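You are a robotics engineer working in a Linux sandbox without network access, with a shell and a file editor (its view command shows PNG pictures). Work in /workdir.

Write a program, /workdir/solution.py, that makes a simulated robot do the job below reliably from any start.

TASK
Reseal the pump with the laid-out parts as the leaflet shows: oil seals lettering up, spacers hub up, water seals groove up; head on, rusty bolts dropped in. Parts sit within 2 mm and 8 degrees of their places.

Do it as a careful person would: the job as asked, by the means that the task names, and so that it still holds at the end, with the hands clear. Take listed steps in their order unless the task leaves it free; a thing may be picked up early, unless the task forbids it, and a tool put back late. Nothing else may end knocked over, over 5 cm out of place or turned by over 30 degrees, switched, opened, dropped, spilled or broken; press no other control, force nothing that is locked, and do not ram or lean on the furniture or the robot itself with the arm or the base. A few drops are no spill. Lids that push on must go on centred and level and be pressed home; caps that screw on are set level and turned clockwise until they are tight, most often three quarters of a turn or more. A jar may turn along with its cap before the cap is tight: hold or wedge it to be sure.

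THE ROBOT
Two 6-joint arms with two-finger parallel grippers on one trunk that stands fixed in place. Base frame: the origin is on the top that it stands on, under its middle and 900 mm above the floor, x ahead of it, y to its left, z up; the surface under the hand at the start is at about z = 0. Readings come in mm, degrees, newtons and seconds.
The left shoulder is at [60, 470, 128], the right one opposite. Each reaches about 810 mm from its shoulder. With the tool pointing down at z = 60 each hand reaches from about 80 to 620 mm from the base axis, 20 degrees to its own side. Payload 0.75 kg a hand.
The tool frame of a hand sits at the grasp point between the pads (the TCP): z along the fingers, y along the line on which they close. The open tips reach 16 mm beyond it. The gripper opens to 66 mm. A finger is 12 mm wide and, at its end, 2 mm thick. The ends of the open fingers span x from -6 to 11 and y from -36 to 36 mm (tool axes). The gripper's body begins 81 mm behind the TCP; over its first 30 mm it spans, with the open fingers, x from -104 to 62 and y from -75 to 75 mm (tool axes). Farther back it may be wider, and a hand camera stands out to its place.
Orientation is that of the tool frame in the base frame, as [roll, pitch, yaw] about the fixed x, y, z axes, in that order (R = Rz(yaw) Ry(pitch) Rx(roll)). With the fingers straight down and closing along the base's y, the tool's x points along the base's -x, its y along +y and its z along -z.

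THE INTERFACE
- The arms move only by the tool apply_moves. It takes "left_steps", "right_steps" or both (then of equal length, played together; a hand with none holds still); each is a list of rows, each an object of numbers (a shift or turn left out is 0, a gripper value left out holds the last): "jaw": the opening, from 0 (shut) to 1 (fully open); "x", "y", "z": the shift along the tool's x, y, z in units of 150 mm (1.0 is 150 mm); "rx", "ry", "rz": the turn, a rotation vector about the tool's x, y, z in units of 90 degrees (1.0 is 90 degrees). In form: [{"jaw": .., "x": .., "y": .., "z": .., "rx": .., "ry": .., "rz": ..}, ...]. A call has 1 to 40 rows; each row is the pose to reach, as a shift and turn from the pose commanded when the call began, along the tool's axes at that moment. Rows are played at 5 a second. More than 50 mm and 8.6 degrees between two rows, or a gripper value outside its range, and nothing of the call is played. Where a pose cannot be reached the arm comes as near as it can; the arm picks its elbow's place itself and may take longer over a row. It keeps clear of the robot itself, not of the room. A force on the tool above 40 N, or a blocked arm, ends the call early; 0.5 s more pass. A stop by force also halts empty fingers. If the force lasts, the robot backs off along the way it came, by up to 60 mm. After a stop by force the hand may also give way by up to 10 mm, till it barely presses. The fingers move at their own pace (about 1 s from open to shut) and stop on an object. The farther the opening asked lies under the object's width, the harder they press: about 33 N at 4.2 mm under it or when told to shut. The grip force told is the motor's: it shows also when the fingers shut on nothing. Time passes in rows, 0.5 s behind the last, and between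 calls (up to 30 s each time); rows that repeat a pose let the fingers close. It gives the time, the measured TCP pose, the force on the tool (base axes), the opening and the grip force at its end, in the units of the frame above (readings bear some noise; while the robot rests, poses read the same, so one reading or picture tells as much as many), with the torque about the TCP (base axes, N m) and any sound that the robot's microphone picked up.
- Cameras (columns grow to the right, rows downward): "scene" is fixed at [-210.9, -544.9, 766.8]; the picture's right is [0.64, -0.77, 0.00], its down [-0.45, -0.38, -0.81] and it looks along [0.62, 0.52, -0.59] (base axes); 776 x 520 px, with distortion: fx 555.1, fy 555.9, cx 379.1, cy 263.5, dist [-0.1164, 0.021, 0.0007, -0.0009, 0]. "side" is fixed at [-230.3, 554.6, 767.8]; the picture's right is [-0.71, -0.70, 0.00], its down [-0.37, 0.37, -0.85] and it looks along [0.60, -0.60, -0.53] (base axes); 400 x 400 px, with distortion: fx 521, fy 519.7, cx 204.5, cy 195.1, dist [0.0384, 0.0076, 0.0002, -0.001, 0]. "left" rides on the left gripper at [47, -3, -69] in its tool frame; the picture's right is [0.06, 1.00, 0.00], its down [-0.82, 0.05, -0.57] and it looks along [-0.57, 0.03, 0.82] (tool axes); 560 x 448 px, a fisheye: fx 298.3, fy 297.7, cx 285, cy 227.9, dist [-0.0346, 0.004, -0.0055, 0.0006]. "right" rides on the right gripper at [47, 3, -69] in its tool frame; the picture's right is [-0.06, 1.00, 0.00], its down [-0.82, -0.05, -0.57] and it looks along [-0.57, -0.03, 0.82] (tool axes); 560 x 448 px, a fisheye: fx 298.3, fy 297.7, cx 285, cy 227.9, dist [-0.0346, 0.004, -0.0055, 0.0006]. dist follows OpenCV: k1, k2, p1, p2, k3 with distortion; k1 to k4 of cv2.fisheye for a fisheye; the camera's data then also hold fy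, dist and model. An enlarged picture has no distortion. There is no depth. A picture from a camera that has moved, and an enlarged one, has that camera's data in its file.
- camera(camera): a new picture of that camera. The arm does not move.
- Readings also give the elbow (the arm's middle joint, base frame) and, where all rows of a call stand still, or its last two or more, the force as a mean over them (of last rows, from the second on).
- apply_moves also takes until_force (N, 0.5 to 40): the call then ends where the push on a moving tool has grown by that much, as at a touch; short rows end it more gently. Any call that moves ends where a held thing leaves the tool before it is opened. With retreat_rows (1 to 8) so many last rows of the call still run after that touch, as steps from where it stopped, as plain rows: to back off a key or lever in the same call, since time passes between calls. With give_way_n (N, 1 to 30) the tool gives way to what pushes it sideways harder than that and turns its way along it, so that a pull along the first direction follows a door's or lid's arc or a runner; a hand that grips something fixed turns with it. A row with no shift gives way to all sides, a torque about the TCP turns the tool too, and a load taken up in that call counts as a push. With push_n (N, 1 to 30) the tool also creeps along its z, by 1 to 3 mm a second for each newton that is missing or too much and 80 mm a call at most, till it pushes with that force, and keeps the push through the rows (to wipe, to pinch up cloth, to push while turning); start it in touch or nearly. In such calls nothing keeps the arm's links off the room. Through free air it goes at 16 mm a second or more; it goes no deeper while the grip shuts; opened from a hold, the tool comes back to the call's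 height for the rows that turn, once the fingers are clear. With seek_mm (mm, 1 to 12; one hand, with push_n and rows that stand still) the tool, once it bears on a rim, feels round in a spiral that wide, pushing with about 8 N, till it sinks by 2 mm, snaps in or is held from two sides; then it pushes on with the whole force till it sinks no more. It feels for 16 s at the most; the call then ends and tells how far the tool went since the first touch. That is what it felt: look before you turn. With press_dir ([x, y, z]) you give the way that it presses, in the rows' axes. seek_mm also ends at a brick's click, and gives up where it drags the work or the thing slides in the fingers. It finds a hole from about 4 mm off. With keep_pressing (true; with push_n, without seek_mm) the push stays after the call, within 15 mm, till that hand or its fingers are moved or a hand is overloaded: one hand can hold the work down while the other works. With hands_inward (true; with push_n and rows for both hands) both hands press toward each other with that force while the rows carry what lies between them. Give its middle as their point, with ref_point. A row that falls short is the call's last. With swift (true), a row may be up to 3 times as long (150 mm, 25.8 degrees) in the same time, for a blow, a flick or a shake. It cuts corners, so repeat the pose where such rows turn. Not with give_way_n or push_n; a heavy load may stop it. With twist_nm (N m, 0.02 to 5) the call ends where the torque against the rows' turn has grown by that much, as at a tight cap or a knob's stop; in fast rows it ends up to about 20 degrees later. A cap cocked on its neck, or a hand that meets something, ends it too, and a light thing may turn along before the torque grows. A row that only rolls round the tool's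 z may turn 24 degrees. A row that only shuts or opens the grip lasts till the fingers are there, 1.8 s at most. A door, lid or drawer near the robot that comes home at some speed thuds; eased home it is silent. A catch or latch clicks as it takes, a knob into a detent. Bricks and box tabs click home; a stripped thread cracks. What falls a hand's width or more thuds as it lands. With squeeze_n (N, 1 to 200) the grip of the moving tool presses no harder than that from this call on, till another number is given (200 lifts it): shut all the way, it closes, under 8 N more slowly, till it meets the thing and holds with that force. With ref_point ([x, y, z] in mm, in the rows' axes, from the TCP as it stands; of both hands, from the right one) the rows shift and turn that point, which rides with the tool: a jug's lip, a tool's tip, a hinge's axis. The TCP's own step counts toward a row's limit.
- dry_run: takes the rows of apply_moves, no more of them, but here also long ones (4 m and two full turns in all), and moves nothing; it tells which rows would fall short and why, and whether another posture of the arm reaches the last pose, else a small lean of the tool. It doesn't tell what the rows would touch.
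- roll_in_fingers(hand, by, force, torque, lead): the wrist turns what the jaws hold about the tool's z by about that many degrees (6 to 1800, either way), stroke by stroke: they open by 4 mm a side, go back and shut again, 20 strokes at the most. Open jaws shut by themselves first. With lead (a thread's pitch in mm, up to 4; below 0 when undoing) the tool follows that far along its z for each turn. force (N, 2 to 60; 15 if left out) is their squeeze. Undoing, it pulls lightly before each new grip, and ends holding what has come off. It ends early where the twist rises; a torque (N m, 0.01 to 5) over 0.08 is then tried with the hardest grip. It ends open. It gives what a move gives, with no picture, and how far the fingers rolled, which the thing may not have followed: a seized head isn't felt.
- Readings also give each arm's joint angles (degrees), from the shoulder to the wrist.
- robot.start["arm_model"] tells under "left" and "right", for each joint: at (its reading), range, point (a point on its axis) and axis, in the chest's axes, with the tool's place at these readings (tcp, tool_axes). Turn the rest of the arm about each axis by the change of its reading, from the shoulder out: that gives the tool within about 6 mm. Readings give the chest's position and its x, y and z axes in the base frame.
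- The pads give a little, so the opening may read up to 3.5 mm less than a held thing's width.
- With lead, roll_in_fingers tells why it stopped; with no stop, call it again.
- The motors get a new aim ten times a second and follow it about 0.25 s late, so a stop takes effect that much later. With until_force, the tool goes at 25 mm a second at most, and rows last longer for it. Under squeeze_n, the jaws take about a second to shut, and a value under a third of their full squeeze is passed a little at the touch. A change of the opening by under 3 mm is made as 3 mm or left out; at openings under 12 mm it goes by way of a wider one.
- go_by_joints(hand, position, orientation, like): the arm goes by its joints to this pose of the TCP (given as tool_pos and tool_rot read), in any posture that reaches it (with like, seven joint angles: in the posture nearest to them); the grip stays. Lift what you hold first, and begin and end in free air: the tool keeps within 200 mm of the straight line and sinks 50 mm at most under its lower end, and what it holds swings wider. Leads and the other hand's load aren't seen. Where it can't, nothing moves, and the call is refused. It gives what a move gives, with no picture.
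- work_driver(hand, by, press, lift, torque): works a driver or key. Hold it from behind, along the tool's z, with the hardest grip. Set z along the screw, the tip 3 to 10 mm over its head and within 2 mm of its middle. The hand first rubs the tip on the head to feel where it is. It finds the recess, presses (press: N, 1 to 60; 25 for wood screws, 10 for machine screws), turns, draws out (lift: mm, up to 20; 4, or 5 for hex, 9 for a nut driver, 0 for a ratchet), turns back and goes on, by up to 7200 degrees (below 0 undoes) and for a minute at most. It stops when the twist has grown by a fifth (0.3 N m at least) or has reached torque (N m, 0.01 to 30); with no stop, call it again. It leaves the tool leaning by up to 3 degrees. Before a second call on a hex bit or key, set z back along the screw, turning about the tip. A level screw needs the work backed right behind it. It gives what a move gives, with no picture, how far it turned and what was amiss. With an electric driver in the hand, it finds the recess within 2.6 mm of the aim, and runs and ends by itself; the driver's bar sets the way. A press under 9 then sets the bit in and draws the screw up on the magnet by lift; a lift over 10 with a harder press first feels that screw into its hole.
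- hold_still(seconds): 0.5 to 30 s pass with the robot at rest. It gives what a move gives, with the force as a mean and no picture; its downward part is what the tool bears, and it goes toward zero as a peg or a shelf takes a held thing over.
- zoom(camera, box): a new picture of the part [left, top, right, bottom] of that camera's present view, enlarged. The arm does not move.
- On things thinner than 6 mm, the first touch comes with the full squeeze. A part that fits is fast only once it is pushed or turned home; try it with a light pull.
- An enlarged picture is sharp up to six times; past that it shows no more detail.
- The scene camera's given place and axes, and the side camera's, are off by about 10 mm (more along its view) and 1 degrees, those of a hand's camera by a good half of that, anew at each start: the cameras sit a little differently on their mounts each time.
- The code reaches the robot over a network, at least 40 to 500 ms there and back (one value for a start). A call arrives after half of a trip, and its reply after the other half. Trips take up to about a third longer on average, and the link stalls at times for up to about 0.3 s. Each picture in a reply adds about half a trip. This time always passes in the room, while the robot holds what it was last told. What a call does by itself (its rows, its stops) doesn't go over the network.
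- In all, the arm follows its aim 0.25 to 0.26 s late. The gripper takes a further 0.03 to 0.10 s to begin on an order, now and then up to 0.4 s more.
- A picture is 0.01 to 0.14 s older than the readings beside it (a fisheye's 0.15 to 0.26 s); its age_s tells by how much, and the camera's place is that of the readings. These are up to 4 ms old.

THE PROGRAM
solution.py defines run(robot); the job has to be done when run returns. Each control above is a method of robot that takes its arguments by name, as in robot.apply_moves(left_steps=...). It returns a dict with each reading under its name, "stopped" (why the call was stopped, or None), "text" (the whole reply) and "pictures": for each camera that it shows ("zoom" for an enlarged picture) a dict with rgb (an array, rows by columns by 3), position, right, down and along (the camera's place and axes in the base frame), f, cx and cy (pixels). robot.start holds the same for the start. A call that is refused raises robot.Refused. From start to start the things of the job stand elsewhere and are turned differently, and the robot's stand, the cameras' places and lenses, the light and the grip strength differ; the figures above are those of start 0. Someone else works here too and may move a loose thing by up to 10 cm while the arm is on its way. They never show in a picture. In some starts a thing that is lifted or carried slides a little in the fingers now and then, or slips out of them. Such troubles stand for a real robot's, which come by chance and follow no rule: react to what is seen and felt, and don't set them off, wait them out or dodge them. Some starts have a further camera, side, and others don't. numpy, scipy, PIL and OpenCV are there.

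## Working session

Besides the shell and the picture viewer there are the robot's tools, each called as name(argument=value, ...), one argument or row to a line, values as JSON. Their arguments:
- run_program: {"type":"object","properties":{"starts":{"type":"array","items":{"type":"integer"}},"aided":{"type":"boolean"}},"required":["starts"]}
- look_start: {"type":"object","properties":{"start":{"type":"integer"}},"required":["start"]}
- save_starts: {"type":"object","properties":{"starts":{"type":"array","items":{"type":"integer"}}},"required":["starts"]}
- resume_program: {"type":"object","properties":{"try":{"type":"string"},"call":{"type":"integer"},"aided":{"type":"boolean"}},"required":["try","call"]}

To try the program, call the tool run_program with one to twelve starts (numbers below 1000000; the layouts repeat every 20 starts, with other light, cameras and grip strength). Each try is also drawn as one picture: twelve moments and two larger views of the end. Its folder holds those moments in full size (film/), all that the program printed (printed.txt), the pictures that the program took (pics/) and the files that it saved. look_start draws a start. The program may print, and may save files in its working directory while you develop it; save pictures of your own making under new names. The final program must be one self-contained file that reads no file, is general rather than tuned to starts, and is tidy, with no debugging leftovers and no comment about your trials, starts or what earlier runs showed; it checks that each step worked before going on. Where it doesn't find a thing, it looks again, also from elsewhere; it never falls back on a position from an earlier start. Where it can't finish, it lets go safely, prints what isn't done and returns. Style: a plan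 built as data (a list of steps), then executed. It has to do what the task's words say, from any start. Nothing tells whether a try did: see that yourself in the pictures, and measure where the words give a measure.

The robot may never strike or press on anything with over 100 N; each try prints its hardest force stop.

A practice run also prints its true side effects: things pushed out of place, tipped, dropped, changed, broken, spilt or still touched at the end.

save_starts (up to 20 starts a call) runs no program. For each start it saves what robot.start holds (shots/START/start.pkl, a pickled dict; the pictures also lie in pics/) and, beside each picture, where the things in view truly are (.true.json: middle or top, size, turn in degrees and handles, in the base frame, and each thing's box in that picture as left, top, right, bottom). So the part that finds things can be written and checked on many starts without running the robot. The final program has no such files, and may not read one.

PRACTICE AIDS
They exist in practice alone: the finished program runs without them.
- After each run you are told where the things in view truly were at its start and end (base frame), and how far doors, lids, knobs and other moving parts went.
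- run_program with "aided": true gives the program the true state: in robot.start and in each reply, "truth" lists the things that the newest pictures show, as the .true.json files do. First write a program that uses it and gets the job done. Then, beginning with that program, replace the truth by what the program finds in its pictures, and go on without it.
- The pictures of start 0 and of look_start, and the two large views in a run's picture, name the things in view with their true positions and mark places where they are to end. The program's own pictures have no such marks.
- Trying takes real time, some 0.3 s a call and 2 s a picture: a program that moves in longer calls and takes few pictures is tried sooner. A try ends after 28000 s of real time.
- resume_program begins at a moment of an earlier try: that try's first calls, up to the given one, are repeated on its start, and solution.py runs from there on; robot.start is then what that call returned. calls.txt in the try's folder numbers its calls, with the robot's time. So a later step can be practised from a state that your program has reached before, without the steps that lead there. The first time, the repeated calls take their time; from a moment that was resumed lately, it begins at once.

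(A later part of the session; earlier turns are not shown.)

```bash
cd /workdir; cat dev/src/a_core.py
```

```text
import math
from collections import namedtuple
from functools import partial
from itertools import product

import cv2
import numpy as np
from scipy import ndimage
from scipy.spatial.transform import Rotation

UP = np.array([0.0, 0.0, 1.0])
EX, EY = np.eye(3)[:2]
HANDS = ("left", "right")


class Failed(Exception):
    """A step could not be done."""


class Lost(Failed):
    """A thing is not where it was thought to be; a new look round may help."""


# ---------------------------------------------------------------- geometry

def vec(*values):
    return np.array(values, float)


def norm(v):
    return float(np.linalg.norm(v))


def unit(v):
    v = np.asarray(v, float)
    return v / (np.linalg.norm(v, axis=-1, keepdims=True) + 1e-12)


def turn(rotvec):
    """Rotation matrix of a rotation vector in degrees."""
    return cv2.Rodrigues(np.radians(np.asarray(rotvec, float)))[0]


def turn_of(rot):
    return np.degrees(Rotation.from_matrix(rot).as_rotvec())


def rot_y(deg):
    c, s = math.cos(math.radians(deg)), math.sin(math.radians(deg))
    return np.array([[c, 0, s], [0, 1, 0], [-s, 0, c]])


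def rot_z(deg):
    c, s = math.cos(math.radians(deg)), math.sin(math.radians(deg))
    return np.array([[c, -s, 0], [s, c, 0], [0, 0, 1]])


def swing(a, b):
    """The least rotation that takes direction a to direction b."""
    axis = np.cross(unit(a), unit(b))
    return turn(unit(axis) * math.degrees(math.atan2(norm(axis), unit(a) @ unit(b))))


def angle_between(a, b):
    return math.degrees(math.acos(np.clip(unit(a) @ unit(b), -1, 1)))


def heading(v):
    return math.degrees(math.atan2(v[1], v[0]))


def wrap(deg):
    return (deg + 180) % 360 - 180


def nearest_rotation(m):
    u, _, vt = np.linalg.svd(m)
    return u @ vt


def attitude(yaw, lean=0.0):
    """Fingers down, the camera looking toward yaw; a positive lean raises the camera."""
    return rot_z(yaw) @ rot_y(180 + lean)


class Pose:
    """A rigid transform."""

    def __init__(self, p, rot):
        self.p, self.rot = np.asarray(p, float), np.asarray(rot, float)

    def __matmul__(self, other):
        return Pose(self.p + self.rot @ other.p, self.rot @ other.rot)

    def __call__(self, points):
        return np.asarray(points, float) @ self.rot.T + self.p

    def inv(self):
        return Pose(-self.rot.T @ self.p, self.rot.T)

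    def shifted(self, d):
        return Pose(self.p + d, self.rot)

    def toward(self, other, part):
        w = turn_of(self.rot.T @ other.rot)
        return Pose(self.p + part * (other.p - self.p), self.rot @ turn(part * w))


def pose_at(point, in_tool, rot):
    """The tool pose of this rotation that brings a point of the tool to a place."""
    return Pose(point - rot @ in_tool, rot)


class Kinematics:
    """An arm with a spherical wrist, its lengths taken from the robot's arm model."""

    JOINTS = [0, 1, 3, 4, 5, 6]

    def __init__(self, model, chest):
        axes = unit(np.array(model["axis"])[self.JOINTS])
        points = np.array(model["point"])[self.JOINTS] + chest
        link = Pose(np.zeros(3), np.eye(3))
        zero_axes, zero_points = [], []
        for axis, point, at in zip(axes, points, np.array(model["at"])[self.JOINTS]):
            zero_axes.append(link.rot @ axis)
            zero_points.append(link(point))
            back = turn(-at * axis)
            link = link @ Pose(point - back @ point, back)
        self.sign = np.round(np.sum(zero_axes, axis=1))
        self.range = np.array(model["range"])[self.JOINTS]
        self.shoulder = zero_points[1]
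        upper = zero_points[2] - self.shoulder
        self.upper = norm(upper)
        self.crank = math.degrees(math.atan2(upper[0], upper[2]))
        self.fore = norm(zero_points[4] - zero_points[2])
        self.hand = norm(link(np.array(model["tcp"]) + chest) - zero_points[4])

    def frames(self, q):
        """The elbow, the wrist and the tool's pose."""
        t = q * self.sign
        base = rot_z(t[0])
        elbow = self.shoulder + self.upper * (base @ rot_y(t[1] + self.crank))[:, 2]
        fore = base @ rot_y(t[1] + t[2])
        wrist = elbow + self.fore * fore[:, 2]
        rot = fore @ rot_z(t[3]) @ rot_y(t[4]) @ rot_z(t[5])
        return elbow, wrist, Pose(wrist + self.hand * rot[:, 2], rot)

    def forward(self, q):
        return self.frames(q)[2]

    def inverse(self, pose, near=None):
        """Joint angles with the wrist bent down (or nearest to `near`); None out of reach."""
        w = pose.p - self.hand * pose.rot[:, 2] - self.shoulder
        bend = (w @ w - self.upper ** 2 - self.fore ** 2) / (2 * self.upper * self.fore)
        if abs(bend) > 1:
            if near is None:
                return None
            bend = np.sign(bend)
        bend = math.acos(bend)
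        rise = math.atan2(math.hypot(w[0], w[1]), w[2]) - math.atan2(
            self.fore * math.sin(bend), self.upper + self.fore * math.cos(bend))
        t = [heading(w), math.degrees(rise) - self.crank, math.degrees(bend) + self.crank]
        m = (rot_z(t[0]) @ rot_y(t[1] + t[2])).T @ pose.rot
        t += [heading(m[:, 2]), math.degrees(math.acos(np.clip(m[2, 2], -1, 1))),
              heading((-m[2, 0], m[2, 1]))]
        q = np.array(t) * self.sign
        if near is None:
            return q
        other = q * [1, 1, 1, 1, -1, 1] + [0, 0, 0, 180, 0, 180]
        options = [near + wrap(o - near) for o in (q, other)]
        return min(options, key=lambda o: np.abs(o - near).sum())

    def jacobian(self, q, in_tool):
        """Shift of a point of the tool (mm) and the tool's turn, per degree of each joint."""
        here = self.forward(q)
        columns = []
        for d in np.eye(6) * 0.01:
            there = self.forward(q + d)
            spin = there.rot @ here.rot.T
            columns.append(np.r_[there(in_tool) - here(in_tool),
                                 np.degrees([spin[2, 1], spin[0, 2], spin[1, 0]])] * 100)
        return np.array(columns).T


# ---------------------------------------------------------------- pictures

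class Picture:
    """A hand camera's picture; its pose follows the arm's present calibration."""

    def __init__(self, data, arm):
        self.rgb = np.ascontiguousarray(data["rgb"])
        self.height, self.width = self.rgb.shape[:2]
        self.focal = vec(data["f"], data.get("fy", data["f"]))
        self.centre = vec(data["cx"], data["cy"])
        self.dist = np.array(data["dist"], float) if data.get("model") == "fisheye" else None
        axes = np.array([data["right"], data["down"], data["along"]], float).T
        self.given = Pose(data["position"], nearest_rotation(axes))
        self.arm, self.jaw, self.tool_read = arm, arm.jaw, arm.read_pose()
        self.locate()

    def locate(self):
        self.q = self.arm.joints_of_camera(self.given, self.tool_read)
        self.tool = self.arm.true_pose(self.q)
        self.camera = self.tool @ self.arm.mount

    def stretch(self, angle):
        k, a = self.dist, angle * angle
        return 1 + a * (k[0] + a * (k[1] + a * (k[2] + a * k[3])))

    def pixels(self, local):
        """Pixels of points given in the camera's frame."""
        if self.dist is None:
            return self.centre + self.focal * local[..., :2] / np.maximum(local[..., 2:], 1e-6)
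        r = np.hypot(local[..., 0], local[..., 1]) + 1e-12
        angle = np.minimum(np.arctan2(r, local[..., 2]), 1.25)
        return self.centre + self.focal * local[..., :2] * (angle * self.stretch(angle) / r)[..., None]

    def project(self, points):
        return self.pixels((np.asarray(points, float) - self.camera.p) @ self.camera.rot)

    def rays(self, uv):
        """Directions of pixels in the camera's frame."""
        xy = (np.asarray(uv, float) - self.centre) / self.focal
        if self.dist is None:
            return unit(np.concatenate([xy, np.ones_like(xy[..., :1])], -1))
        r = np.linalg.norm(xy, axis=-1, keepdims=True) + 1e-12
        angle = r
        for _ in range(8):
            angle = r / self.stretch(np.minimum(angle, 1.25))
        return np.concatenate([xy / r * np.sin(angle), np.cos(angle)], -1)

    def on_level(self, uv, z):
        d = self.rays(uv) @ self.camera.rot.T
        return self.camera.p + d * ((z - self.camera.p[2]) / d[..., 2])[..., None]

    def shows(self, uv, margin=0):
        inside = ((uv[..., 0] >= margin) & (uv[..., 0] <= self.width - 1 - margin)
                  & (uv[..., 1] >= margin) & (uv[..., 1] <= self.height - 1 - margin))
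        if self.dist is None:
            return inside
        return inside & (np.linalg.norm((uv - self.centre) / self.focal, axis=-1) < 0.93)

    def sample(self, image, uv):
        """Values of an image of this picture's size at a 2-D array of pixels."""
        uv = uv.astype(np.float32)
        return cv2.remap(image, uv[..., 0], uv[..., 1], cv2.INTER_LINEAR,
                         borderMode=cv2.BORDER_REPLICATE)

    def gray(self):
        return cv2.cvtColor(self.rgb.astype(np.float32), cv2.COLOR_RGB2GRAY)


# ---------------------------------------------------------------- the arm

OPEN, FULL_SQUEEZE = 66.0, 200
OUT_OF_REACH = "out of reach"
TIP = vec(2.8, 0.5, 16)  # the middle of the fingers' ends, in the tool's frame
WAIST, SHOULDER, ELBOW, FOREARM, WRIST, ROLL = range(6)
STIFFNESS = vec(0.75, 3.6, 3.8, 1.0, 1.5, 0.5)  # N m a degree


class Arm:
    """One arm: its calibration, its commanded pose and its moves, all in true coordinates."""

    def __init__(self, robot, hand):
        start = robot.start
        self.robot, self.hand, self.side = robot, hand, 1 if hand == "left" else -1
        self.kin = Kinematics(start["arm_model"][hand], np.array(start["chest position"]))
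        self.reading = start
        self.q = np.array(start[hand + "_joint angles"])[Kinematics.JOINTS]
        self.note(start)
        self.command, self.load, self.other = self.read_pose(), 0.0, None
        self.offset = np.zeros(6)
        camera = start["pictures"][hand]
        axes = nearest_rotation(np.array([camera["right"], camera["down"], camera["along"]]).T)
        self.given_mount = self.read_pose().inv() @ Pose(camera["position"], axes)
        self.given_bias = np.zeros(3)
        self.mount = self.given_mount
        self.lens = Picture(camera, self)

    def read_pose(self):
        rot = Rotation.from_euler("xyz", self.reading[self.hand + "_tool_rot"], degrees=True)
        return Pose(self.reading[self.hand + "_tool_pos"], rot.as_matrix())

    def note(self, reading):
        self.reading = reading
        self.jaw = reading[self.hand + "_gripper_width"]
        near = np.array(reading[self.hand + "_joint angles"])[Kinematics.JOINTS]
        self.q = self.kin.inverse(self.read_pose(), near)

    def joints_of_camera(self, given, tool_read):
        pose = given.shifted(-self.given_bias) @ self.given_mount.inv()
        return self.kin.inverse(pose, self.kin.inverse(tool_read, self.q))

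    def true_pose(self, q=None):
        return self.kin.forward((self.q if q is None else q) + self.offset)

    def joints(self, pose, near=None):
        """Joint readings at which the tool truly has this pose."""
        q = self.kin.inverse(pose, None if near is None else near + self.offset)
        return None if q is None else q - self.offset

    def margin(self, q):
        """Degrees that this posture keeps from the joints' limits and from singular postures."""
        if q is None:
            return -99.0
        limits = min((q - self.kin.range[:, 0]).min(), (self.kin.range[:, 1] - q).min())
        return min(limits, q[2] - self.kin.crank - 10, abs(q[4]) - 12)

    def strain(self, q):
        """How ill a posture suits fine work; infinite if it cannot be taken."""
        if self.margin(q) < 3 or q[ELBOW] < 42:
            return math.inf
        return (max(0, 62 - q[ELBOW]) + 0.4 * max(0, abs(q[FOREARM]) - 55) + max(0, 30 - q[WRIST])
                + 0.1 * max(0, abs(q[ROLL]) - 90) + 0.3 * max(0, q[WRIST] - 110))

    def look(self):
        data = self.robot.camera(camera=self.hand)["pictures"][self.hand]
        return self.seen(data)

    def zoom(self, points, margin=0.0):
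        """An enlarged picture round these points."""
        points = np.atleast_2d(points)
        camera = self.true_pose() @ self.mount
        uv = self.lens.pixels(camera.inv()(points))
        pad = margin * self.lens.focal[0] / norm(points.mean(0) - camera.p)
        half = min(max((uv.max(0) - uv.min(0)).max() / 2 + pad, 42), 200)
        size = vec(self.lens.width, self.lens.height)
        middle = np.clip((uv.max(0) + uv.min(0)) / 2, half, size - half)
        box = [int(round(v)) for v in np.r_[middle - half, middle + half]]
        return self.seen(self.robot.zoom(camera=self.hand, box=box)["pictures"]["zoom"])

    def seen(self, data):
        picture = Picture(data, self)
        self.q = picture.q
        return picture

    def play(self, poses, jaws, **options):
        """Send commanded poses as rows, in as few calls as the limits allow; gives why it stopped."""
        queue, last = [], self.command
        for pose, jaw in zip(poses, jaws):
            count = math.ceil(max(norm(pose.p - last.p) / 48, norm(turn_of(last.rot.T @ pose.rot)) / 8, 1))
            queue += [(last.toward(pose, (k + 1) / count), jaw) for k in range(count)]
            last = pose
        stopped = None
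        while queue and not stopped:
            rows = []
            for pose, jaw in queue[:40]:
                step = self.command.inv() @ pose
                spin = turn_of(step.rot)
                if norm(spin) > 150:
                    break
                row = dict(zip(("x", "y", "z", "rx", "ry", "rz"),
                               map(float, np.r_[step.p / 150, spin / 90])))
                if jaw is not None:
                    row["jaw"] = float(np.clip(jaw / OPEN, 0, 1))
                rows.append(row)
            self.note(self.robot.apply_moves(**{self.hand + "_steps": rows}, **options))
            self.command, queue = queue[len(rows) - 1][0], queue[len(rows):]
            stopped = self.reading["stopped"] or (OUT_OF_REACH in self.reading["text"] and OUT_OF_REACH)
        if self.reading["stopped"]:  # a stop changes the commands of both arms
            self.other.take_command()
        if stopped:
            self.take_command()
        return stopped

    def droop(self, q):
        """How far each joint hangs behind its command by gravity, and trails it by friction."""
        elbow, wrist, tool = self.kin.frames(q)
        t = q * self.kin.sign
        fore = rot_z(t[0]) @ rot_y(t[1] + t[2])
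        out = (elbow - self.kin.shoulder) @ rot_z(t[0])[:, 0] / self.kin.upper
        lever = np.cross(UP, tool.rot[:, 2])
        roll, pitch = lever @ fore[:, 2], lever @ (fore @ rot_z(t[3]))[:, 1]
        sag = vec(0, -0.56 - 0.84 * out, -0.48, 0.37 * roll, -0.18 * pitch, 0)
        friction = vec(0.14, 0.5 + 0.48 * abs(out), 0.38, 0.13, 0.16, 0.1)
        if self.load:
            extra = self.load * self.kin.jacobian(q, TIP)[2] * 57.3 / 1000 / STIFFNESS
            sag, friction = sag + extra, friction + 0.3 * np.abs(extra)
        return sag, friction

    def take_command(self):
        """Give an absolute command for the present posture, so that the commanded pose is known."""
        pose = self.kin.forward(self.q + self.droop(self.q)[0])
        angles = Rotation.from_matrix(pose.rot).as_euler("xyz", degrees=True)
        try:
            self.note(self.robot.go_by_joints(hand=self.hand, position=pose.p.tolist(), orientation=angles.tolist(),
                                              like=self.reading[self.hand + "_joint angles"]))
        except self.robot.Refused:
            pose = self.read_pose()
        self.command = pose

    def steps(self, start, goal, pace, straight):
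        """Joint angles from start to goal, along a line in space or in the joints."""
        a, b = self.kin.forward(start), self.kin.forward(goal)
        count = max(1, math.ceil(norm(b.p - a.p) / pace))
        while True:
            path = [start]
            for k in range(1, count + 1):
                q = start + (goal - start) * k / count
                path.append(self.kin.inverse(a.toward(b, k / count), q) if straight else q)
            poses = [self.kin.forward(q) for q in path]
            most = max(max(norm(v.p - u.p) / pace, norm(turn_of(u.rot.T @ v.rot)) / 5)
                       for u, v in zip(poses, poses[1:]))
            if most <= 1.001:
                return path[1:]
            count = math.ceil(count * most)

    def follow(self, legs, jaw=None, rest=1, **options):
        """Go through legs of (joint angles, mm a row, straight).

        A joint that moves is led by its friction; one that stands keeps its command.
        """
        path, commands = [self.q], []
        for goal, pace, straight in legs:
            path += self.steps(path[-1], goal, pace, straight)
        sag, friction = self.droop(self.q)
        lead = np.clip(self.kin.inverse(self.command, self.q) - self.q - sag, -friction - 0.3, friction + 0.3)
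        for before, q in zip(path, path[1:]):
            sag, friction = self.droop(q)
            moving = np.clip((q - before) / 0.04, -1, 1)
            lead = friction * moving + (1 - np.abs(moving)) * lead
            commands.append(self.kin.forward(q + sag + lead))
        commands += commands[-1:] * rest
        return self.play(commands, [jaw] * len(commands), **options)

    def move(self, *poses, pace=25.0, **options):
        """Go in straight lines through true poses."""
        legs, q = [], self.q
        for pose in poses:
            q = self.joints(pose, q)
            legs.append((q, pace, True))
        return self.follow(legs, **options)

    def route(self, goal, height, pace=35.0):
        """Legs that rise, swing over at this height of the fingertips, and come down to a true pose."""
        if self.joints(goal) is None:
            raise Failed("%s is out of the %s arm's reach" % (np.round(goal.p), self.hand))
        legs = [(self.joints(self.true_pose().shifted(8 * UP), self.q), 4, True)] if self.load else []
        for pose, near in ((self.true_pose(), self.q), (goal, None)):
            rise = max(0.0, height - pose(TIP)[2])
            while rise > 5 and self.margin(self.joints(pose.shifted(rise * UP))) < 0:
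                rise -= 5
            legs.append((self.joints(pose.shifted(rise * UP), near), pace, near is not None))
        return legs + [(self.joints(goal), pace * 0.6, True)]

    def travel(self, goal, height, **options):
        return self.follow(self.route(goal, height), **options)

    def grip(self, width, squeeze=FULL_SQUEEZE):
        self.play([self.command] * 2, [width] * 2, squeeze_n=squeeze)

    def relax(self):
        """Stay in place, and press on nothing."""
        self.play([self.kin.forward(self.q + self.droop(self.q)[0])] * 2, [None] * 2)

    def lacking(self, point, target):
        """Turns of shoulder, forearm and wrist that bring a point of the tool to a target, and their mm."""
        joints, turns = [SHOULDER, FOREARM, WRIST], np.zeros(6)
        slopes = self.kin.jacobian(self.q + self.offset, point)[:3]
        for _ in range(2):
            turns[joints] += np.linalg.solve(slopes[:, joints], target - self.true_pose(self.q + turns)(point))
        return turns, turns * np.linalg.norm(slopes, axis=0), slopes

    def above(self, pose, height):
        """Joint angles from which the shoulder alone lowers the tool by this height to a pose."""
        q = self.joints(pose, self.q)
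        q[SHOULDER] += height / self.kin.jacobian(q, TIP)[2, SHOULDER]
        return q

    def align(self, point, target, within, tries=6):
        """Aim the wrist so that the shoulder alone will lower a point of the tool onto a target.

        The joints stick and slip, so each try backs off by a degree and lands anew.
        """
        extra = np.zeros(6)
        for _ in range(tries):
            turns, miss, slopes = self.lacking(point, target)
            if math.hypot(miss[FOREARM], miss[WRIST]) < within:
                break
            wanted = np.isin(np.arange(6), (FOREARM, WRIST)) & (np.abs(miss) > 0.6 * within)
            goal = self.q + wanted * turns
            back = wanted * np.where(slopes[2] > -0.3, 0.8, -0.8)
            self.follow([(goal + back, 25, False), (goal + wanted * extra, 2, False)])
            extra = np.clip(extra + 0.6 * wanted * (goal - self.q), -0.5, 0.5)

    def lower(self, point, z, pace=3.0, urges=0, **options):
        """Bring a point of the tool to a level by the shoulder alone, urging it on where it stays higher."""
        def shoulder_turn():
            miss = z - self.true_pose()(point)[2]
            return np.eye(6)[SHOULDER] * miss / self.kin.jacobian(self.q, point)[2, SHOULDER]

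        self.follow([(self.q + shoulder_turn(), pace, False)], **options)
        for _ in range(urges):
            if self.true_pose()(point)[2] > z + 0.6:
                aim = self.kin.forward(self.kin.inverse(self.command, self.q) + 0.8 * shoulder_turn())
                self.play([aim] * 2, [None] * 2)

    def drag(self, point, target, pace=1.5):
        """Draw a point of the tool to a target by shoulder and wrist alone, which keeps it bearing down."""
        return self.follow([(self.q + self.lacking(point, target)[0], pace, False)], rest=2)

    def rub(self, point, target, spin, reach):
        """Bear down and rock the wrist to and fro: only while a load slides can the soft waist bring it to a target."""
        joints, turns = [SHOULDER, FOREARM, WRIST, ROLL], np.zeros(6)
        slopes = self.kin.jacobian(self.q + self.offset, point)[[0, 1, 2, 5]]
        turns[joints] = np.linalg.solve(slopes[:, joints], np.r_[target - self.true_pose()(point), spin])
        stroke = np.eye(6)[WRIST] * reach / radial(slopes[:, WRIST])
        self.follow([(self.q + turns + way * stroke, 1.5, False) for way in (-1, 1, -1, 1, 0)], rest=2)

    def rise(self, height, pace=8.0, **options):
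        return self.move(self.true_pose().shifted(height * UP), pace=pace, **options)


# ---------------------------------------------------------------- self-calibration

def skew(v):
    return np.cross(np.eye(3), v[..., None, :])


def find_features(picture):
    gray = (255 * (picture.gray() / 255) ** 0.6).astype(np.uint8)
    gray = cv2.resize(gray, None, fx=2, fy=2, interpolation=cv2.INTER_CUBIC)
    sift = cv2.SIFT_create(nfeatures=1500, contrastThreshold=0.012)
    keys, codes = sift.detectAndCompute(gray, cv2.resize(picture.arm.open_view, None, fx=2, fy=2))
    uv = (np.array([k.pt for k in keys]) + 0.25) / 2 - 0.5
    return picture.rays(uv), np.sqrt(codes / codes.sum(1, keepdims=True))


def feature_tracks(pictures):
    """Lists of (picture index, ray) that show one and the same spot of the room."""
    features = [find_features(p) for p in pictures]
    parent = {}

    def root(key):
        while parent.setdefault(key, key) != key:
            key = parent[key]
        return key

    for i, (rays_i, codes_i) in enumerate(features):
        for j, (rays_j, codes_j) in enumerate(features[:i]):
            likeness = codes_i @ codes_j.T
            best = likeness.argmax(1)
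            top = np.sqrt(np.maximum(1 - np.partition(likeness, -2, axis=1)[:, -2:], 0))
            a = np.flatnonzero(top[:, 1] < 0.78 * top[:, 0])
            b = best[a]
            one, two = pictures[i].camera, pictures[j].camera
            plane = unit(np.cross(two.p - one.p, rays_i[a] @ one.rot.T))
            fits = np.abs(np.sum(plane * (rays_j[b] @ two.rot.T), 1)) < 0.22
            a, b = a[fits], b[fits]
            if len(a) < 14:
                continue
            _, inlier = cv2.findEssentialMat(
                rays_i[a, :2] / rays_i[a, 2:], rays_j[b, :2] / rays_j[b, 2:], np.eye(3),
                cv2.RANSAC, 0.999, 0.003)
            if inlier is not None and inlier.sum() >= 14:
                for k in np.flatnonzero(inlier):
                    parent[root((i, a[k]))] = root((j, b[k]))
    groups = {}
    for key in list(parent):
        groups.setdefault(root(key), []).append(key)
    return [[(i, features[i][0][k]) for i, k in group] for group in groups.values()
            if len(group) >= 3 and len({i for i, _ in group}) == len(group)]


def crossing(origins, directions):
    """The point nearest to some rays, and how well they fix it."""
    across = np.eye(3) - directions[:, :, None] * directions[:, None, :]
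    total = across.sum(0) + 1e-9 * np.eye(3)
    return np.linalg.solve(total, np.einsum("nij,nj->i", across, origins)), np.linalg.eigvalsh(total)[0]


def open_view(pictures):
    """The part of a hand camera's pictures that its own dark fingers leave free."""
    bright = np.percentile([p.gray() for p in pictures], 85, axis=0)
    return cv2.erode(np.uint8(bright > 0.4 * np.percentile(bright, 80)), np.ones((11, 11)))


def fit_given_mount(arm, pictures):
    """How the camera's given place relates to the tool's reading."""
    rots = [p.tool_read.rot.T @ p.given.rot for p in pictures]
    rows = [np.c_[p.tool_read.rot, np.eye(3)] for p in pictures] + [0.2 * np.eye(6)[3:]]
    gaps = [p.given.p - p.tool_read.p for p in pictures] + [np.zeros(3)]
    x = np.linalg.lstsq(np.vstack(rows), np.concatenate(gaps), rcond=None)[0]
    arm.given_mount, arm.given_bias = Pose(x[:3], nearest_rotation(np.mean(rots, 0))), x[3:]
    arm.mount = arm.given_mount


def calibrate(arms, pictures):
    """Bundle adjustment of the joints' zero errors and the cameras' mounts; gives the spots."""
    for arm in arms:
        own = [p for p in pictures if p.arm is arm]
        arm.open_view, arm.offset = open_view(own), np.zeros(6)
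        fit_given_mount(arm, own)
    for picture in pictures:
        picture.locate()
    tracks, spots = [], []
    for track in feature_tracks(pictures):
        spot, strength = crossing(np.array([pictures[i].camera.p for i, _ in track]),
                                  np.array([pictures[i].camera.rot @ ray for i, ray in track]))
        if strength > 0.02:
            tracks.append(track)
            spots.append(spot)
    if len(tracks) < 60:
        raise Lost("too few features to calibrate the hand cameras")
    spots = np.array(spots)
    view = np.array([i for track in tracks for i, _ in track])
    spot = np.array([k for k, track in enumerate(tracks) for _ in track])
    ray = np.array([r for track in tracks for _, r in track])
    spread = np.r_[np.tile([2, 2, 2, 6, 2, 2, 6, 6, 8, 0.5, 0.5, 0.5], len(arms)),
                   np.tile([0.2, 0.2, 0.2, 0.03, 0.03, 0.03], len(pictures))]
    x = np.zeros(len(spread))
    first = 12 * len(arms)
    for scale in (30, 20, 10, 10, 5, 5, 3, 2, 1.5, 1, 1, 0.7, 0.7, 0.5, 0.5, 0.5, 0.5, 0.5):
        places, rots = [], []
        slopes = np.zeros((len(pictures), 6, len(x)))
        for i, picture in enumerate(pictures):
            k, arm, own = 12 * arms.index(picture.arm), picture.arm, slice(first + 6 * i, first + 6 * i + 6)
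            places.append(picture.camera.p + x[own][:3])
            rots.append(turn(x[own][3:]) @ picture.camera.rot)
            slopes[i, :, k:k + 6] = arm.kin.jacobian(picture.q + arm.offset, arm.mount.p)
            slopes[i, :3, k + 6:k + 9] = slopes[i, 3:, k + 9:k + 12] = picture.tool.rot
            slopes[i, :, own] = np.eye(6)
        to_spot = spots[spot] - np.array(places)[view]
        d, seen = unit(to_spot), np.einsum("nij,nj->ni", np.array(rots)[view], ray)
        error = 300 * (d - seen)
        miss = np.linalg.norm(error, axis=1)
        weight = 3 / np.sqrt(1 + (miss / scale) ** 2)[:, None, None]
        by_spot = (300 * weight * (np.eye(3) - d[:, :, None] * d[:, None, :])
                   / np.linalg.norm(to_spot, axis=1)[:, None, None])
        by_x = np.concatenate([-by_spot, np.radians(300) * weight * skew(seen)], 2) @ slopes[view]
        error = error[:, :, None] * weight
        own = np.tile(1e-5 * np.eye(3), (len(spots), 1, 1))
        mixed, pull = np.zeros((len(spots), 3, len(x))), np.zeros((len(spots), 3, 1))
        for total, term in ((own, by_spot), (mixed, by_x), (pull, error)):
            np.add.at(total, spot, by_spot.transpose(0, 2, 1) @ term)
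        inverse = np.linalg.inv(own)
        flat, shared = by_x.reshape(-1, len(x)), mixed.reshape(-1, len(x))
        step = np.linalg.solve(
            flat.T @ flat - shared.T @ (inverse @ mixed).reshape(-1, len(x)) + np.diag(spread ** -2),
            shared.T @ (inverse @ pull).ravel() - flat.T @ error.ravel() - x / spread ** 2)
        spots -= (inverse @ (pull + mixed @ step[:, None]))[:, :, 0]
        x += step
        for k, arm in enumerate(arms):
            part = x[12 * k:12 * k + 12]
            arm.offset = part[:6].copy()
            arm.mount = Pose(arm.given_mount.p + part[6:9], turn(part[9:]) @ arm.given_mount.rot)
        for picture in pictures:
            picture.locate()
    if np.median(miss) > 0.8:
        raise Lost("the hand cameras' pictures do not agree")
    good = np.bincount(spot, miss > 1, len(spots)) == 0
    return spots[good]


SURVEY = [  # x, y toward the hand's own side, z, yaw toward that side, lean, sideways lean
    (390, 240, 210, 0, 25, 0),
    (330, 130, 130, 50, 0, 0),
    (260, 120, 200, 20, 20, -15),
    (260, 20, 160, -60, 5, 0),
    (370, 60, 150, -110, -5, -10),
    (420, 20, 140, -45, -15, 0),
    (490, 120, 150, -20, -5, -10),
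    (470, 200, 200, -80, 10, -15),
    (400, 200, 240, -130, 15, 10),
    (400, 160, 260, -30, -5, 20),
]


def survey_poses(arm, round_number):
    dx, dy, dz, dyaw = ((0, 0, 0, 0), (-30, 40, 10, 15), (-15, 70, 25, -20))[round_number % 3]
    for x, y, z, yaw, lean, sideways in SURVEY:
        yield Pose((x + dx, arm.side * (y + dy), z + dz),
                   attitude(arm.side * (yaw + dyaw), lean) @ turn((arm.side * sideways, 0, 0)))


def park(arm):
    arm.travel(Pose((270, arm.side * 420, 240), attitude(-arm.side * 15)), 200)
```

```bash
cd /workdir; cat dev/src/c_parts.py dev/src/e_see.py
```

```text
# ---------------------------------------------------------------- the parts' shapes

PLUNGER_RADIUS = 5.95
PLUNGER_STOP = 14.0  # how far a plunger that is pushed in stands out of the pump
PLUNGERS = vec((0, -30, 14.5), (0, 0, 21.5), (0, 30, 18))
HOLES = vec((22, -54, 0), (22, 54, 0), (-22, -54, 0), (-22, 54, 0), (-22, 0, 0))
HOLE_RADIUS = 3.0
BOSS_HEIGHT, BOSS_RADIUS, BOSS_BORE = 24.0, 6.1, 3.4
PLATE_HEIGHT = 5.0
HEAD_HEIGHT = 58.0
BOLT_LENGTH = 37.0  # from the middle of its head
STANDING_HEIGHT = 10.0  # of a bolt's head above its boss when its tip is on the pump's top

# Rings as stacked tubes: the outer wall and the bore, each from (radius, z) up to (radius, z).
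TUBES = {
    "oil seal": vec([[(10.0, 0.1), (10.0, 4.55)], [(6.0, 0.0), (5.92, 4.35)]]),
    "water seal": vec([[(9.8, 0.0), (10.5, 5.3)], [(6.3, 0.0), (5.96, 4.8)]]),
    "spacer": vec([[(12.9, 0.1), (12.95, 2.9)], [(6.5, 0.0), (6.65, 2.7)]],
                  [[(9.25, 2.95), (9.2, 8.1)], [(7.85, 2.95), (7.92, 8.1)]]),
}
TUBES.update({"upturned " + shape: tubes[:, :, ::-1] * (1, -1) + (0, tubes[..., 1].max())
              for shape, tubes in TUBES.items()})
GROOVE = vec((9.58, 5.3), (7.42, 5.2))


def radial(points):
    return np.hypot(points[..., 0], points[..., 1])


def hidden_by(tubes, points, eye):
    """Which points are hidden from an eye above by upright tubes round the origin."""
    hidden = np.zeros(len(points), bool)
    for foot, top in tubes.transpose(0, 2, 1, 3):
        for (outer, z), (inner, _) in np.linspace(foot, top, 9):
            r = radial(at_level(points, eye, z))
            hidden |= (z > points[:, 2] + 0.6) & (r < outer - 0.05) & (r > inner + 0.05)
    return hidden


def ring_outline(shape, pose, picture, feet=True, plunger=None, count=48):
    """A ring's rims; group 0 is its contour, 1 its bore's contour, 2 the creases, 3 the groove.

    A dark ring's foot is lost in its own shadow where it lies on something. A plunger, given by its
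    top, hides what lies behind it.
    """
    eye, tubes = pose.inv()(picture.camera.p), TUBES[shape]
    dark = int(shape.endswith("seal"))
    facing = spokes(count) @ eye
    parts = []
    for level, tube in enumerate(tubes):
        for hole, wall in enumerate(tube):
            flare = (wall[1, 0] - wall[0, 0]) / (wall[1, 1] - wall[0, 1])
            wall_seen = (facing > wall[0, 0] + flare * eye[2]) != hole
            for top, (radius, z) in enumerate(wall):
                rim = circle(z * UP, radius, count, hole)
                contour = (wall_seen != top) & (level == 0)
                rim.visible = (wall_seen | (top == 1)) & ~hidden_by(tubes, rim.points, eye)
                if dark:
                    rim.visible &= contour & (feet or top == 1)
                rim.contrast, rim.group = contour * dark, np.where(contour, hole, 2)
                parts.append(rim)
    if shape == "water seal":
        parts += [circle(z * UP, radius, count, hole, contrast=1, group=3) for hole, (radius, z) in enumerate(GROOVE)]
    whole = Outline.join(parts, pose)
    if plunger is not None:
        for z in plunger[2] - np.arange(0, 22, 1.5):
            behind = radial(at_level(whole.points, picture.camera.p, z) - plunger) < PLUNGER_RADIUS + 0.7
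            whole.visible = whole.visible & ~(behind & (z > whole.points[:, 2] - 1.5))
    return whole


def tube_flanks(radius, foot, top, eye, count, **options):
    """The two straight sides of an upright cylinder round the origin."""
    toward = unit(eye * [1, 1, 0])
    near = min(radius / max(radial(eye), 1e-6), 1.0)
    sides = [near * toward + k * math.sqrt(1 - near ** 2) * np.cross(UP, toward) for k in (1, -1)]
    return [segment(radius * s + foot * UP, radius * s + top * UP, s, count, visible=near < 0.8, **options)
            for s in sides]


def tube_end(radius, z, way, eye, count, **options):
    """The part of a cylinder's end, facing up (way 1) or down, that lies on its contour."""
    rim = circle(z * UP, radius, count, **options)
    rim.visible = (spokes(count) @ eye > radius) != (way * (eye[2] - z) > 0)
    return rim


def bolt_outline(pose, picture):
    """A bolt's contour; group 0 is its shank, 1 its head, 2 its tip, 3 the last of its shank."""
    eye = pose.inv()(picture.camera.p)
    shank = (tube_flanks(3.0, -14, -4, eye, 6, contrast=1) + tube_flanks(2.8, -25, -14, eye, 7, contrast=1)
             + tube_flanks(2.8, 1 - BOLT_LENGTH, -25, eye, 8, contrast=1, group=3)
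             + [tube_end(2.55, 0.2 - BOLT_LENGTH, -1, eye, 36, contrast=1, group=2)])
    head = tube_flanks(5.0, -2.8, 2.5, eye, 6, contrast=1, group=1)
    ends = [tube_end(4.7, 2.95, 1, eye, 32, contrast=1, group=1), tube_end(4.95, -3, -1, eye, 32, contrast=1, group=1)]
    for part in shank:
        part.visible = part.visible & (radial(at_level(part.points, eye, -3)) > (5.5 if eye[2] > -3 else 0))
    ends[1].visible &= np.abs(ends[1].points @ np.cross(UP, unit(eye * [1, 1, 0]))) > 3.4
    return Outline.join(shank + head + ends, pose)


def boss_outline(pose, picture):
    return Outline.join([circle(0 * UP, BOSS_BORE, 36, contrast=1), circle(0 * UP, BOSS_RADIUS, 36, group=1)], pose)


def filled_boss_outline(height, pose, picture):
    """The near side of a boss, and a bolt in it whose head is at this height above it."""
    eye = pose.inv()(picture.camera.p)
    rim, neck = circle(0 * UP, BOSS_RADIUS, 48), tube_end(4.95, height, -1, eye, 32, contrast=1)
    rim.visible = spokes(48) @ eye > 0.2 * radial(eye)
    parts = ([rim, neck, tube_end(4.7, height + 5.95, 1, eye, 32, contrast=1)] + tube_flanks(6.5, -9, -1, eye, 6)
             + tube_flanks(5.0, height + 0.2, height + 5.5, eye, 6, contrast=1))
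    if height:
        neck.visible &= np.abs(neck.points @ np.cross(UP, unit(eye * [1, 1, 0]))) > 3.4
        parts += tube_flanks(3.0, 1, height - 5, eye, 6, contrast=1) + [tube_end(BOSS_BORE, 0, -1, eye, 24, contrast=1)]
    return Outline.join(parts, pose)


def plunger_outline(pose, picture, length=10.0):
    """The face, the chamfer's foot and the flanks of a plunger."""
    eye = pose.inv()(picture.camera.p)
    parts = [circle(0 * UP, 5.16, 36), circle(-0.8 * UP, PLUNGER_RADIUS, 36, group=1)]
    if length > 2:
        parts += tube_flanks(PLUNGER_RADIUS, -length, -1, eye, 10, group=2)
    return Outline.join(parts, pose)


def pump_outline(pose, picture, plungers=PLUNGERS):
    """The pump's bolt holes (groups 0 to 4) and the faces of its plungers."""
    return Outline.join([circle(hole, HOLE_RADIUS, 24, contrast=1, group=k) for k, hole in enumerate(HOLES)]
                        + [circle(top, 5.16, 24, group=5) for top in plungers], pose)


def gap_to_head(points, boss_height=BOSS_HEIGHT):
    """How far points in the head's frame lie outside its towers, its pipe and its bosses."""
    x, y, z = np.moveaxis(points, -1, 0)
    tower = np.hypot(x, np.minimum(np.abs(y), np.abs(np.abs(y) - 30)))
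    boss = np.min([radial(points - hole) for hole in HOLES], 0)
    gaps = [np.maximum(tower - radius, z - top) for radius, top in ((16, 19), (13, 46), (11, HEAD_HEIGHT))]
    gaps += [np.maximum(np.hypot(x, z - 38) - 11, np.abs(y) - 67), np.maximum(boss - 6.5, z - boss_height - 0.5)]
    return np.min(gaps, 0)


def behind_head(points, eye):
    """Which points of the head its upper parts hide from an eye above."""
    return np.any([(gap_to_head(at_level(points, eye, z)) < 0) & (z > points[:, 2] + 0.5) for z in range(6, 60, 3)], 0)


def head_outline(pose, picture):
    """The holes of the head's bosses (groups 0 to 4), the bosses' rims (5) and its plate's contour (6)."""
    eye = pose.inv()(picture.camera.p)
    parts = [circle(hole + BOSS_HEIGHT * UP, BOSS_BORE, 24, contrast=1, group=k) for k, hole in enumerate(HOLES)]
    parts += [circle(hole + BOSS_HEIGHT * UP, BOSS_RADIUS, 24, group=5) for hole in HOLES]
    for out, reach, half in ((EX, 29, 60), (-EX, 29, 60), (EY, 66, 23), (-EY, 66, 23)):
        middle = reach * out + (0 if eye @ out > reach else PLATE_HEIGHT) * UP
        along = half * np.cross(UP, out)
        parts.append(segment(middle - along, middle + along, out, int(half / 1.5), group=6))
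    whole = Outline.join(parts)
    whole.visible = ~behind_head(whole.points, eye)
    return Outline.join([whole], pose)
# ---------------------------------------------------------------- seeing the parts from close by

LEVEL = np.eye(3)
FIXED = 0.01
LOW_VIEW = 45.0  # degrees from straight above


def lying_bolt(middle, way):
    """The pose of a bolt on the bench whose head lies toward a heading from its middle."""
    rot = rot_z(way) @ rot_y(87)
    return Pose(middle + 17 * rot[:, 2], rot)


def resting(kind, spot, way):
    """The pose of a ring or bolt that lies at a spot of the bench top."""
    return lying_bolt(spot + 4.1 * UP, way) if kind == "bolt" else Pose(spot, rot_z(way))


def middle_of(kind, pose):
    return pose({"bolt": -17, "head": 24}.get(kind, 3) * UP)


def lying_outline(shape, pose, picture, feet=False):
    """A ring on the bench; seen from low down, a seal's flanks tell its distance and that it is no washer."""
    whole, eye = ring_outline(shape, pose, picture, feet), pose.inv()(picture.camera.p)
    if shape.endswith("spacer") or angle_between(eye, UP) < LOW_VIEW:
        return whole
    wall = np.linspace(*TUBES[shape][0, 0], 6)[2:5]
    flanks = [side for r, z in wall for side in tube_flanks(r + 0.08, z - 0.5, z + 0.5, eye, 4, contrast=1)]
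    return Outline.join([whole, Outline.join(flanks, pose)])


def see_ring(picture, shape, rough, reach):
    """A ring that lies on the bench, level or with one side propped on something."""
    def fitted(start, tilt, reaches):
        return Fit([picture], outline, start, (2, 2, 2, tilt, tilt, FIXED), LEVEL, reaches, yellow)

    def match(roughs):
        pose, _ = best_match(picture, partial(outline, feet=True), roughs, reach, 3, yellow=yellow)
        if angle_between(eye - rough.p, UP) > LOW_VIEW:
            pose.p = eye + unit(pose.p - eye) * norm(rough.p - eye)
        return pose

    outline, yellow, eye = partial(lying_outline, shape), float(shape.endswith("spacer")), picture.camera.p
    start = match([Pose(rough.p, LEVEL)])
    level, tilted = fitted(start, 1, (14, 8, 5, 3)), [fitted(start, 8, (18, 14, 10, 8, 5, 3))]
    if max(level.share, tilted[0].share) < 0.72:
        propped = [Pose(rough.p + 0.15 * tilt * UP, turn(np.cross(UP, low) * tilt))
                   for tilt in (9, 18) for low in spokes(10)]
        tilted.append(fitted(match(propped), 6, (14, 10, 8, 5, 3)))
    return max([level] + tilted, key=lambda fit: fit.share + 0.06 * (fit is level))


def face_shades(picture, pose, radii, z):
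    """Logarithms of the brightness on circles round a ring's axis: radius by angle."""
    points = pose(np.multiply.outer(radii, spokes(216)) + z * UP)
    return np.log(picture.sample(cv2.GaussianBlur(picture.gray(), (0, 0), 1.1), picture.project(points)) + 3)


def groove_depth(picture, pose):
    """How much darker the middle of a seal's face is than its inner lip."""
    lip, middle = (face_shades(picture, pose, radii, 4.9).mean(0) for radii in ((6.6, 6.9), (8.2, 8.5, 8.8)))
    return float(np.median(lip - middle))


def lettering(picture, pose):
    """How strongly the eight lettered panels of an oil seal show on a ring's face."""
    shade = face_shades(picture, pose, np.linspace(7.7, 8.9, 5), 4.5).mean(0)
    ripple = np.clip(shade - ndimage.median_filter(shade, 31, mode="wrap"), -0.5, 0.5)
    return float(abs(np.fft.rfft(ripple)[8])) * 2 / len(ripple)


def see_seal(picture, rough, reach):
    """The fit and the kind of a dark ring on the bench; a plain washer has no kind."""
    water = see_ring(picture, "water seal", rough, reach)
    if water.share_of(3) > 0.7 and groove_depth(picture, water.pose) > 0.3:
        return water, "water seal"
    oil = see_ring(picture, "oil seal", rough, reach)
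    return oil, "oil seal" if lettering(picture, oil.pose) > 0.1 else None


def brassiness(pictures, place):
    """How yellow a spacer is beside the bench top, over the views that are free of glare."""
    radii, values = np.arange(7, 23, 0.7), []
    for picture in pictures:
        uv = picture.project(place + 3 * UP + np.multiply.outer(radii, spokes(48)))
        if (25 < angle_between(picture.camera.p - place, UP) < 70 and picture.shows(uv).all()
                and picture.sample(picture.arm.open_view, uv).all()):
            rgb = picture.sample(picture.rgb.astype(np.float32), uv)
            yellow = np.log((rgb[..., 1] + 4) / (rgb[..., 2] + 4))
            yellow = (yellow - np.median(yellow[radii > 17]))[radii < 13.5]
            brass = (yellow > 0.2) & (rgb[radii < 13.5].max(2) < 250)
            if brass.mean() > 0.4:
                values.append(np.median(yellow[brass]))
    return float(np.mean(values)) if values else math.nan


def see_bolt(picture, rough, reach):
    way, middle = heading(rough.rot[:, 2]), middle_of("bolt", rough)
    roughs = [lying_bolt(middle, way + back + d) for back in (0, 180) for d in range(-9, 10, 3)]
    start, _ = best_match(picture, bolt_outline, roughs, reach, 4)
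    start = Fit([picture], bolt_outline, start, (2, 2, 1.5, 1, 1, 5)).pose
    return Fit([picture], bolt_outline, start, (2, 2, 1.2, 1.2, 1.2, 5), reaches=(6, 4, 3))


def see_head(picture, rough, reach, turns=range(-6, 7, 2)):
    """The standing head, and how clearly its fifth boss tells which way round it is."""
    start, _ = best_match(picture, head_outline, [Pose(rough.p, rot_z(d) @ rough.rot) for d in turns], reach, 2, yellow=1)
    fits = [Fit([picture], head_outline, Pose(start.p, rot_z(back) @ start.rot), (3, 3, 2, 0.3, 0.3, 3),
                reaches=(8, 6, 4, 3), yellow=1, least=0.04) for back in (0, 180)]
    return max(fits, key=lambda fit: fit.evidence(4)), abs(fits[0].evidence(4) - fits[1].evidence(4))


def see_held_head(picture, hold):
    """The head between the fingers: it can slide down and swivel about the line on which they close."""
    rough, fits = picture.tool @ hold, []
    for slid in (1, 5, 9, 13, 17, -3):
        fits.append(Fit([picture], head_outline, rough.shifted(-slid * UP), (1, 1.5, 2, 2, 1, 1.5), rough.rot,
                        (14, 10, 8, 6, 4, 3), 1, 0.04))
        if fits[-1].share > 0.68:
            break
    return max(fits, key=lambda fit: fit.share)


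def see_pump(pictures, rough, reach):
    roughs = [Pose(rough.p, rot_z(d) @ rough.rot) for d in range(-4, 5, 2)]
    start, _ = best_match(pictures[-1], pump_outline, roughs, reach, 2)
    return Fit(pictures, pump_outline, start, (3, 3, 3, 0.2, 0.2, 2), reaches=(10, 8, 6, 4, 3), least=0.03)


def see_held_ring(picture, shape, hold, plunger=None):
    """A ring between the fingers: it can slide along them and swivel about the line on which they close."""
    tool, yellow = picture.tool, float(shape.endswith("spacer"))
    squash = max(0.0, 1 - (picture.jaw + 0.3) / 21) if shape.endswith("water seal") else 0.0

    def outline(pose, picture):
        whole = ring_outline(shape, pose, picture, plunger=plunger)
        whole.points = whole.points - squash * np.outer((whole.points - pose.p) @ tool.rot[:, 1], tool.rot[:, 1])
        return whole

    roughs = [tool @ Pose(hold.p + z * UP, rot_y(tilt) @ hold.rot) for z in (-2, 0, 2) for tilt in (-12, 0, 12)]
    slid = tool.inv() @ best_match(picture, outline, roughs, 2.5, 3, yellow=yellow)[0]
    slid.p[1] = hold.p[1]
    fits = [Fit([picture], outline, tool @ start, (1.5, 0.5, 1.2, 1.5, 6, FIXED), tool.rot, reaches, yellow)
            for start, reaches in ((hold, (24, 18, 14, 10, 8, 5, 3)), (slid, (12, 10, 8, 5, 3)))]
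    return fits[int(fits[1].share > fits[0].share + 0.03)]


def see_held_bolt(picture, hold):
    """A bolt whose head is between the fingers; as it can swivel there, its two ends are sought apart."""
    def outline(pose, picture, groups=(0, 1, 2, 3)):
        whole = Outline.join([bolt_outline(pose, picture), Outline.join([circle(3 * UP, 4.6, 32, group=1)], pose)])
        whole.contrast = whole.contrast * (whole.group != 1)
        whole.visible = whole.visible & np.isin(whole.group, groups)
        return whole

    def sight(groups, z, reach):
        point = rough(z * UP)
        scale = picture.focal[0] / norm(point - eye)
        scores, shifts = shift_scores(picture, outline(rough, picture, groups), reach * scale, 3)
        scores = scores - 0.12 * np.hypot(*np.meshgrid(shifts, shifts)) / (reach * scale)
        row, column = np.unravel_index(scores.argmax(), scores.shape)
        return picture.camera.rot @ picture.rays(picture.project(point) + [shifts[column], shifts[row]])

    rough, eye = picture.tool @ hold, picture.camera.p
    head, ray = sight([1], 0, 4) * norm(rough.p - eye), sight([2, 3], -BOLT_LENGTH, 7)
    tip = ray * (ray @ head + math.sqrt(max(BOLT_LENGTH ** 2 - norm(np.cross(ray, head)) ** 2, 0)))
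    start = Pose(eye + head, swing(rough.rot[:, 2], head - tip) @ rough.rot)
    return Fit([picture], outline, start, (0.8, 0.6, 0.8, 2, 2, 2), picture.tool.rot, (7, 5, 3))


def see_boss(picture, rough, reach):
    """The top of one of the head's bosses, with its hole."""
    start, _ = best_match(picture, boss_outline, [Pose(rough, LEVEL)], reach, 2, yellow=1)
    return Fit([picture], boss_outline, start, (1, 1, 0.7, FIXED, FIXED, FIXED), reaches=(8, 6, 4, 3), yellow=1, least=0.04)


def steel_share(picture, point, offsets, dark=0):
    """How many spots near a point (mm toward the camera, sideways and up) show steel, not brass or its glare."""
    spots = point + np.array(list(product(*offsets))) @ rot_z(heading(picture.camera.p - point)).T
    light, yellow = picture.sample(edge_channels(picture), picture.project(spots)[None])[0].T
    return float(np.mean((yellow < 0.14) & (light < 150) | (light < dark)))


def covers_far_side(picture, boss):
    """Whether a bolt hides the far side of a boss's top; in the shade it mirrors the brass."""
    return steel_share(picture, boss, ((-5.5, -4.5), (-1.2, 0, 1.2), [0]), 45) > 0.6


def shank_in_boss(picture, boss):
    """Whether a bolt's shank covers the far side of a boss's top and leaves its near side free."""
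    note("shank", covers_far_side(picture, boss), steel_share(picture, boss, ((4.8, 5.6), (-1.2, 0, 1.2), [0])))
    return covers_far_side(picture, boss) and steel_share(picture, boss, ((4.8, 5.6), (-1.2, 0, 1.2), [0])) < 0.4


def see_dropped_bolt(picture, boss):
    """Whether a boss is "empty", or its bolt is "standing" on the pump's top or is "down"."""
    (down, lead), (standing, rival) = (
        best_match(picture, partial(filled_boss_outline, height), [Pose(boss, LEVEL)], 4, 2, yellow=1)
        for height in (0, STANDING_HEIGHT))
    note("standing", lead, rival)
    if not covers_far_side(picture, (down if lead > rival else standing).p):
        return "empty"
    return "down" if lead > rival + 0.18 else "standing"


def see_plunger(picture, top, floor, slides):
    """The top of a plunger that may have slid by any of these heights; rings hide it up to a floor."""
    def outline(pose, picture):
        return plunger_outline(pose, picture, min(10.0, pose.p[2] - floor))

    start, _ = best_match(picture, outline, [Pose(top + z * UP, LEVEL) for z in slides], 1.0, 2)
    return Fit([picture], outline, start, (0.7, 0.7, 0.2 * np.ptp(slides) + 0.1, FIXED, FIXED, FIXED),
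               reaches=(8, 6, 4, 3), least=0.03)


def see_threaded_ring(picture, shape, top, seat):
    """A ring on a plunger: level at any height down to its seat, or hanging askew from the plunger's top."""
    outline, yellow = partial(ring_outline, shape, plunger=top), float(shape == "spacer")
    level = [Pose(np.r_[top[:2], z], LEVEL) for z in np.arange(seat - 1, top[2] + 1, 0.7)]
    askew = [Pose(top + 0.7 * low - (1 + 0.07 * tilt) * UP, turn(np.cross(UP, low) * tilt))
             for tilt in (7, 14, 21, 28, 35) for low in spokes(16)]
    starts = [best_match(picture, outline, roughs, reach, 2, yellow=yellow)[0] for roughs, reach in ((level, 0.6), (askew, 2.5))]
    fits = [Fit([picture], outline, start, (0.8, 0.8, 3, 6, 6, FIXED), reaches=(12, 10, 8, 6, 4, 3), yellow=yellow)
            for start in starts]
    return fits[int(fits[1].share > fits[0].share + 0.03)]
```

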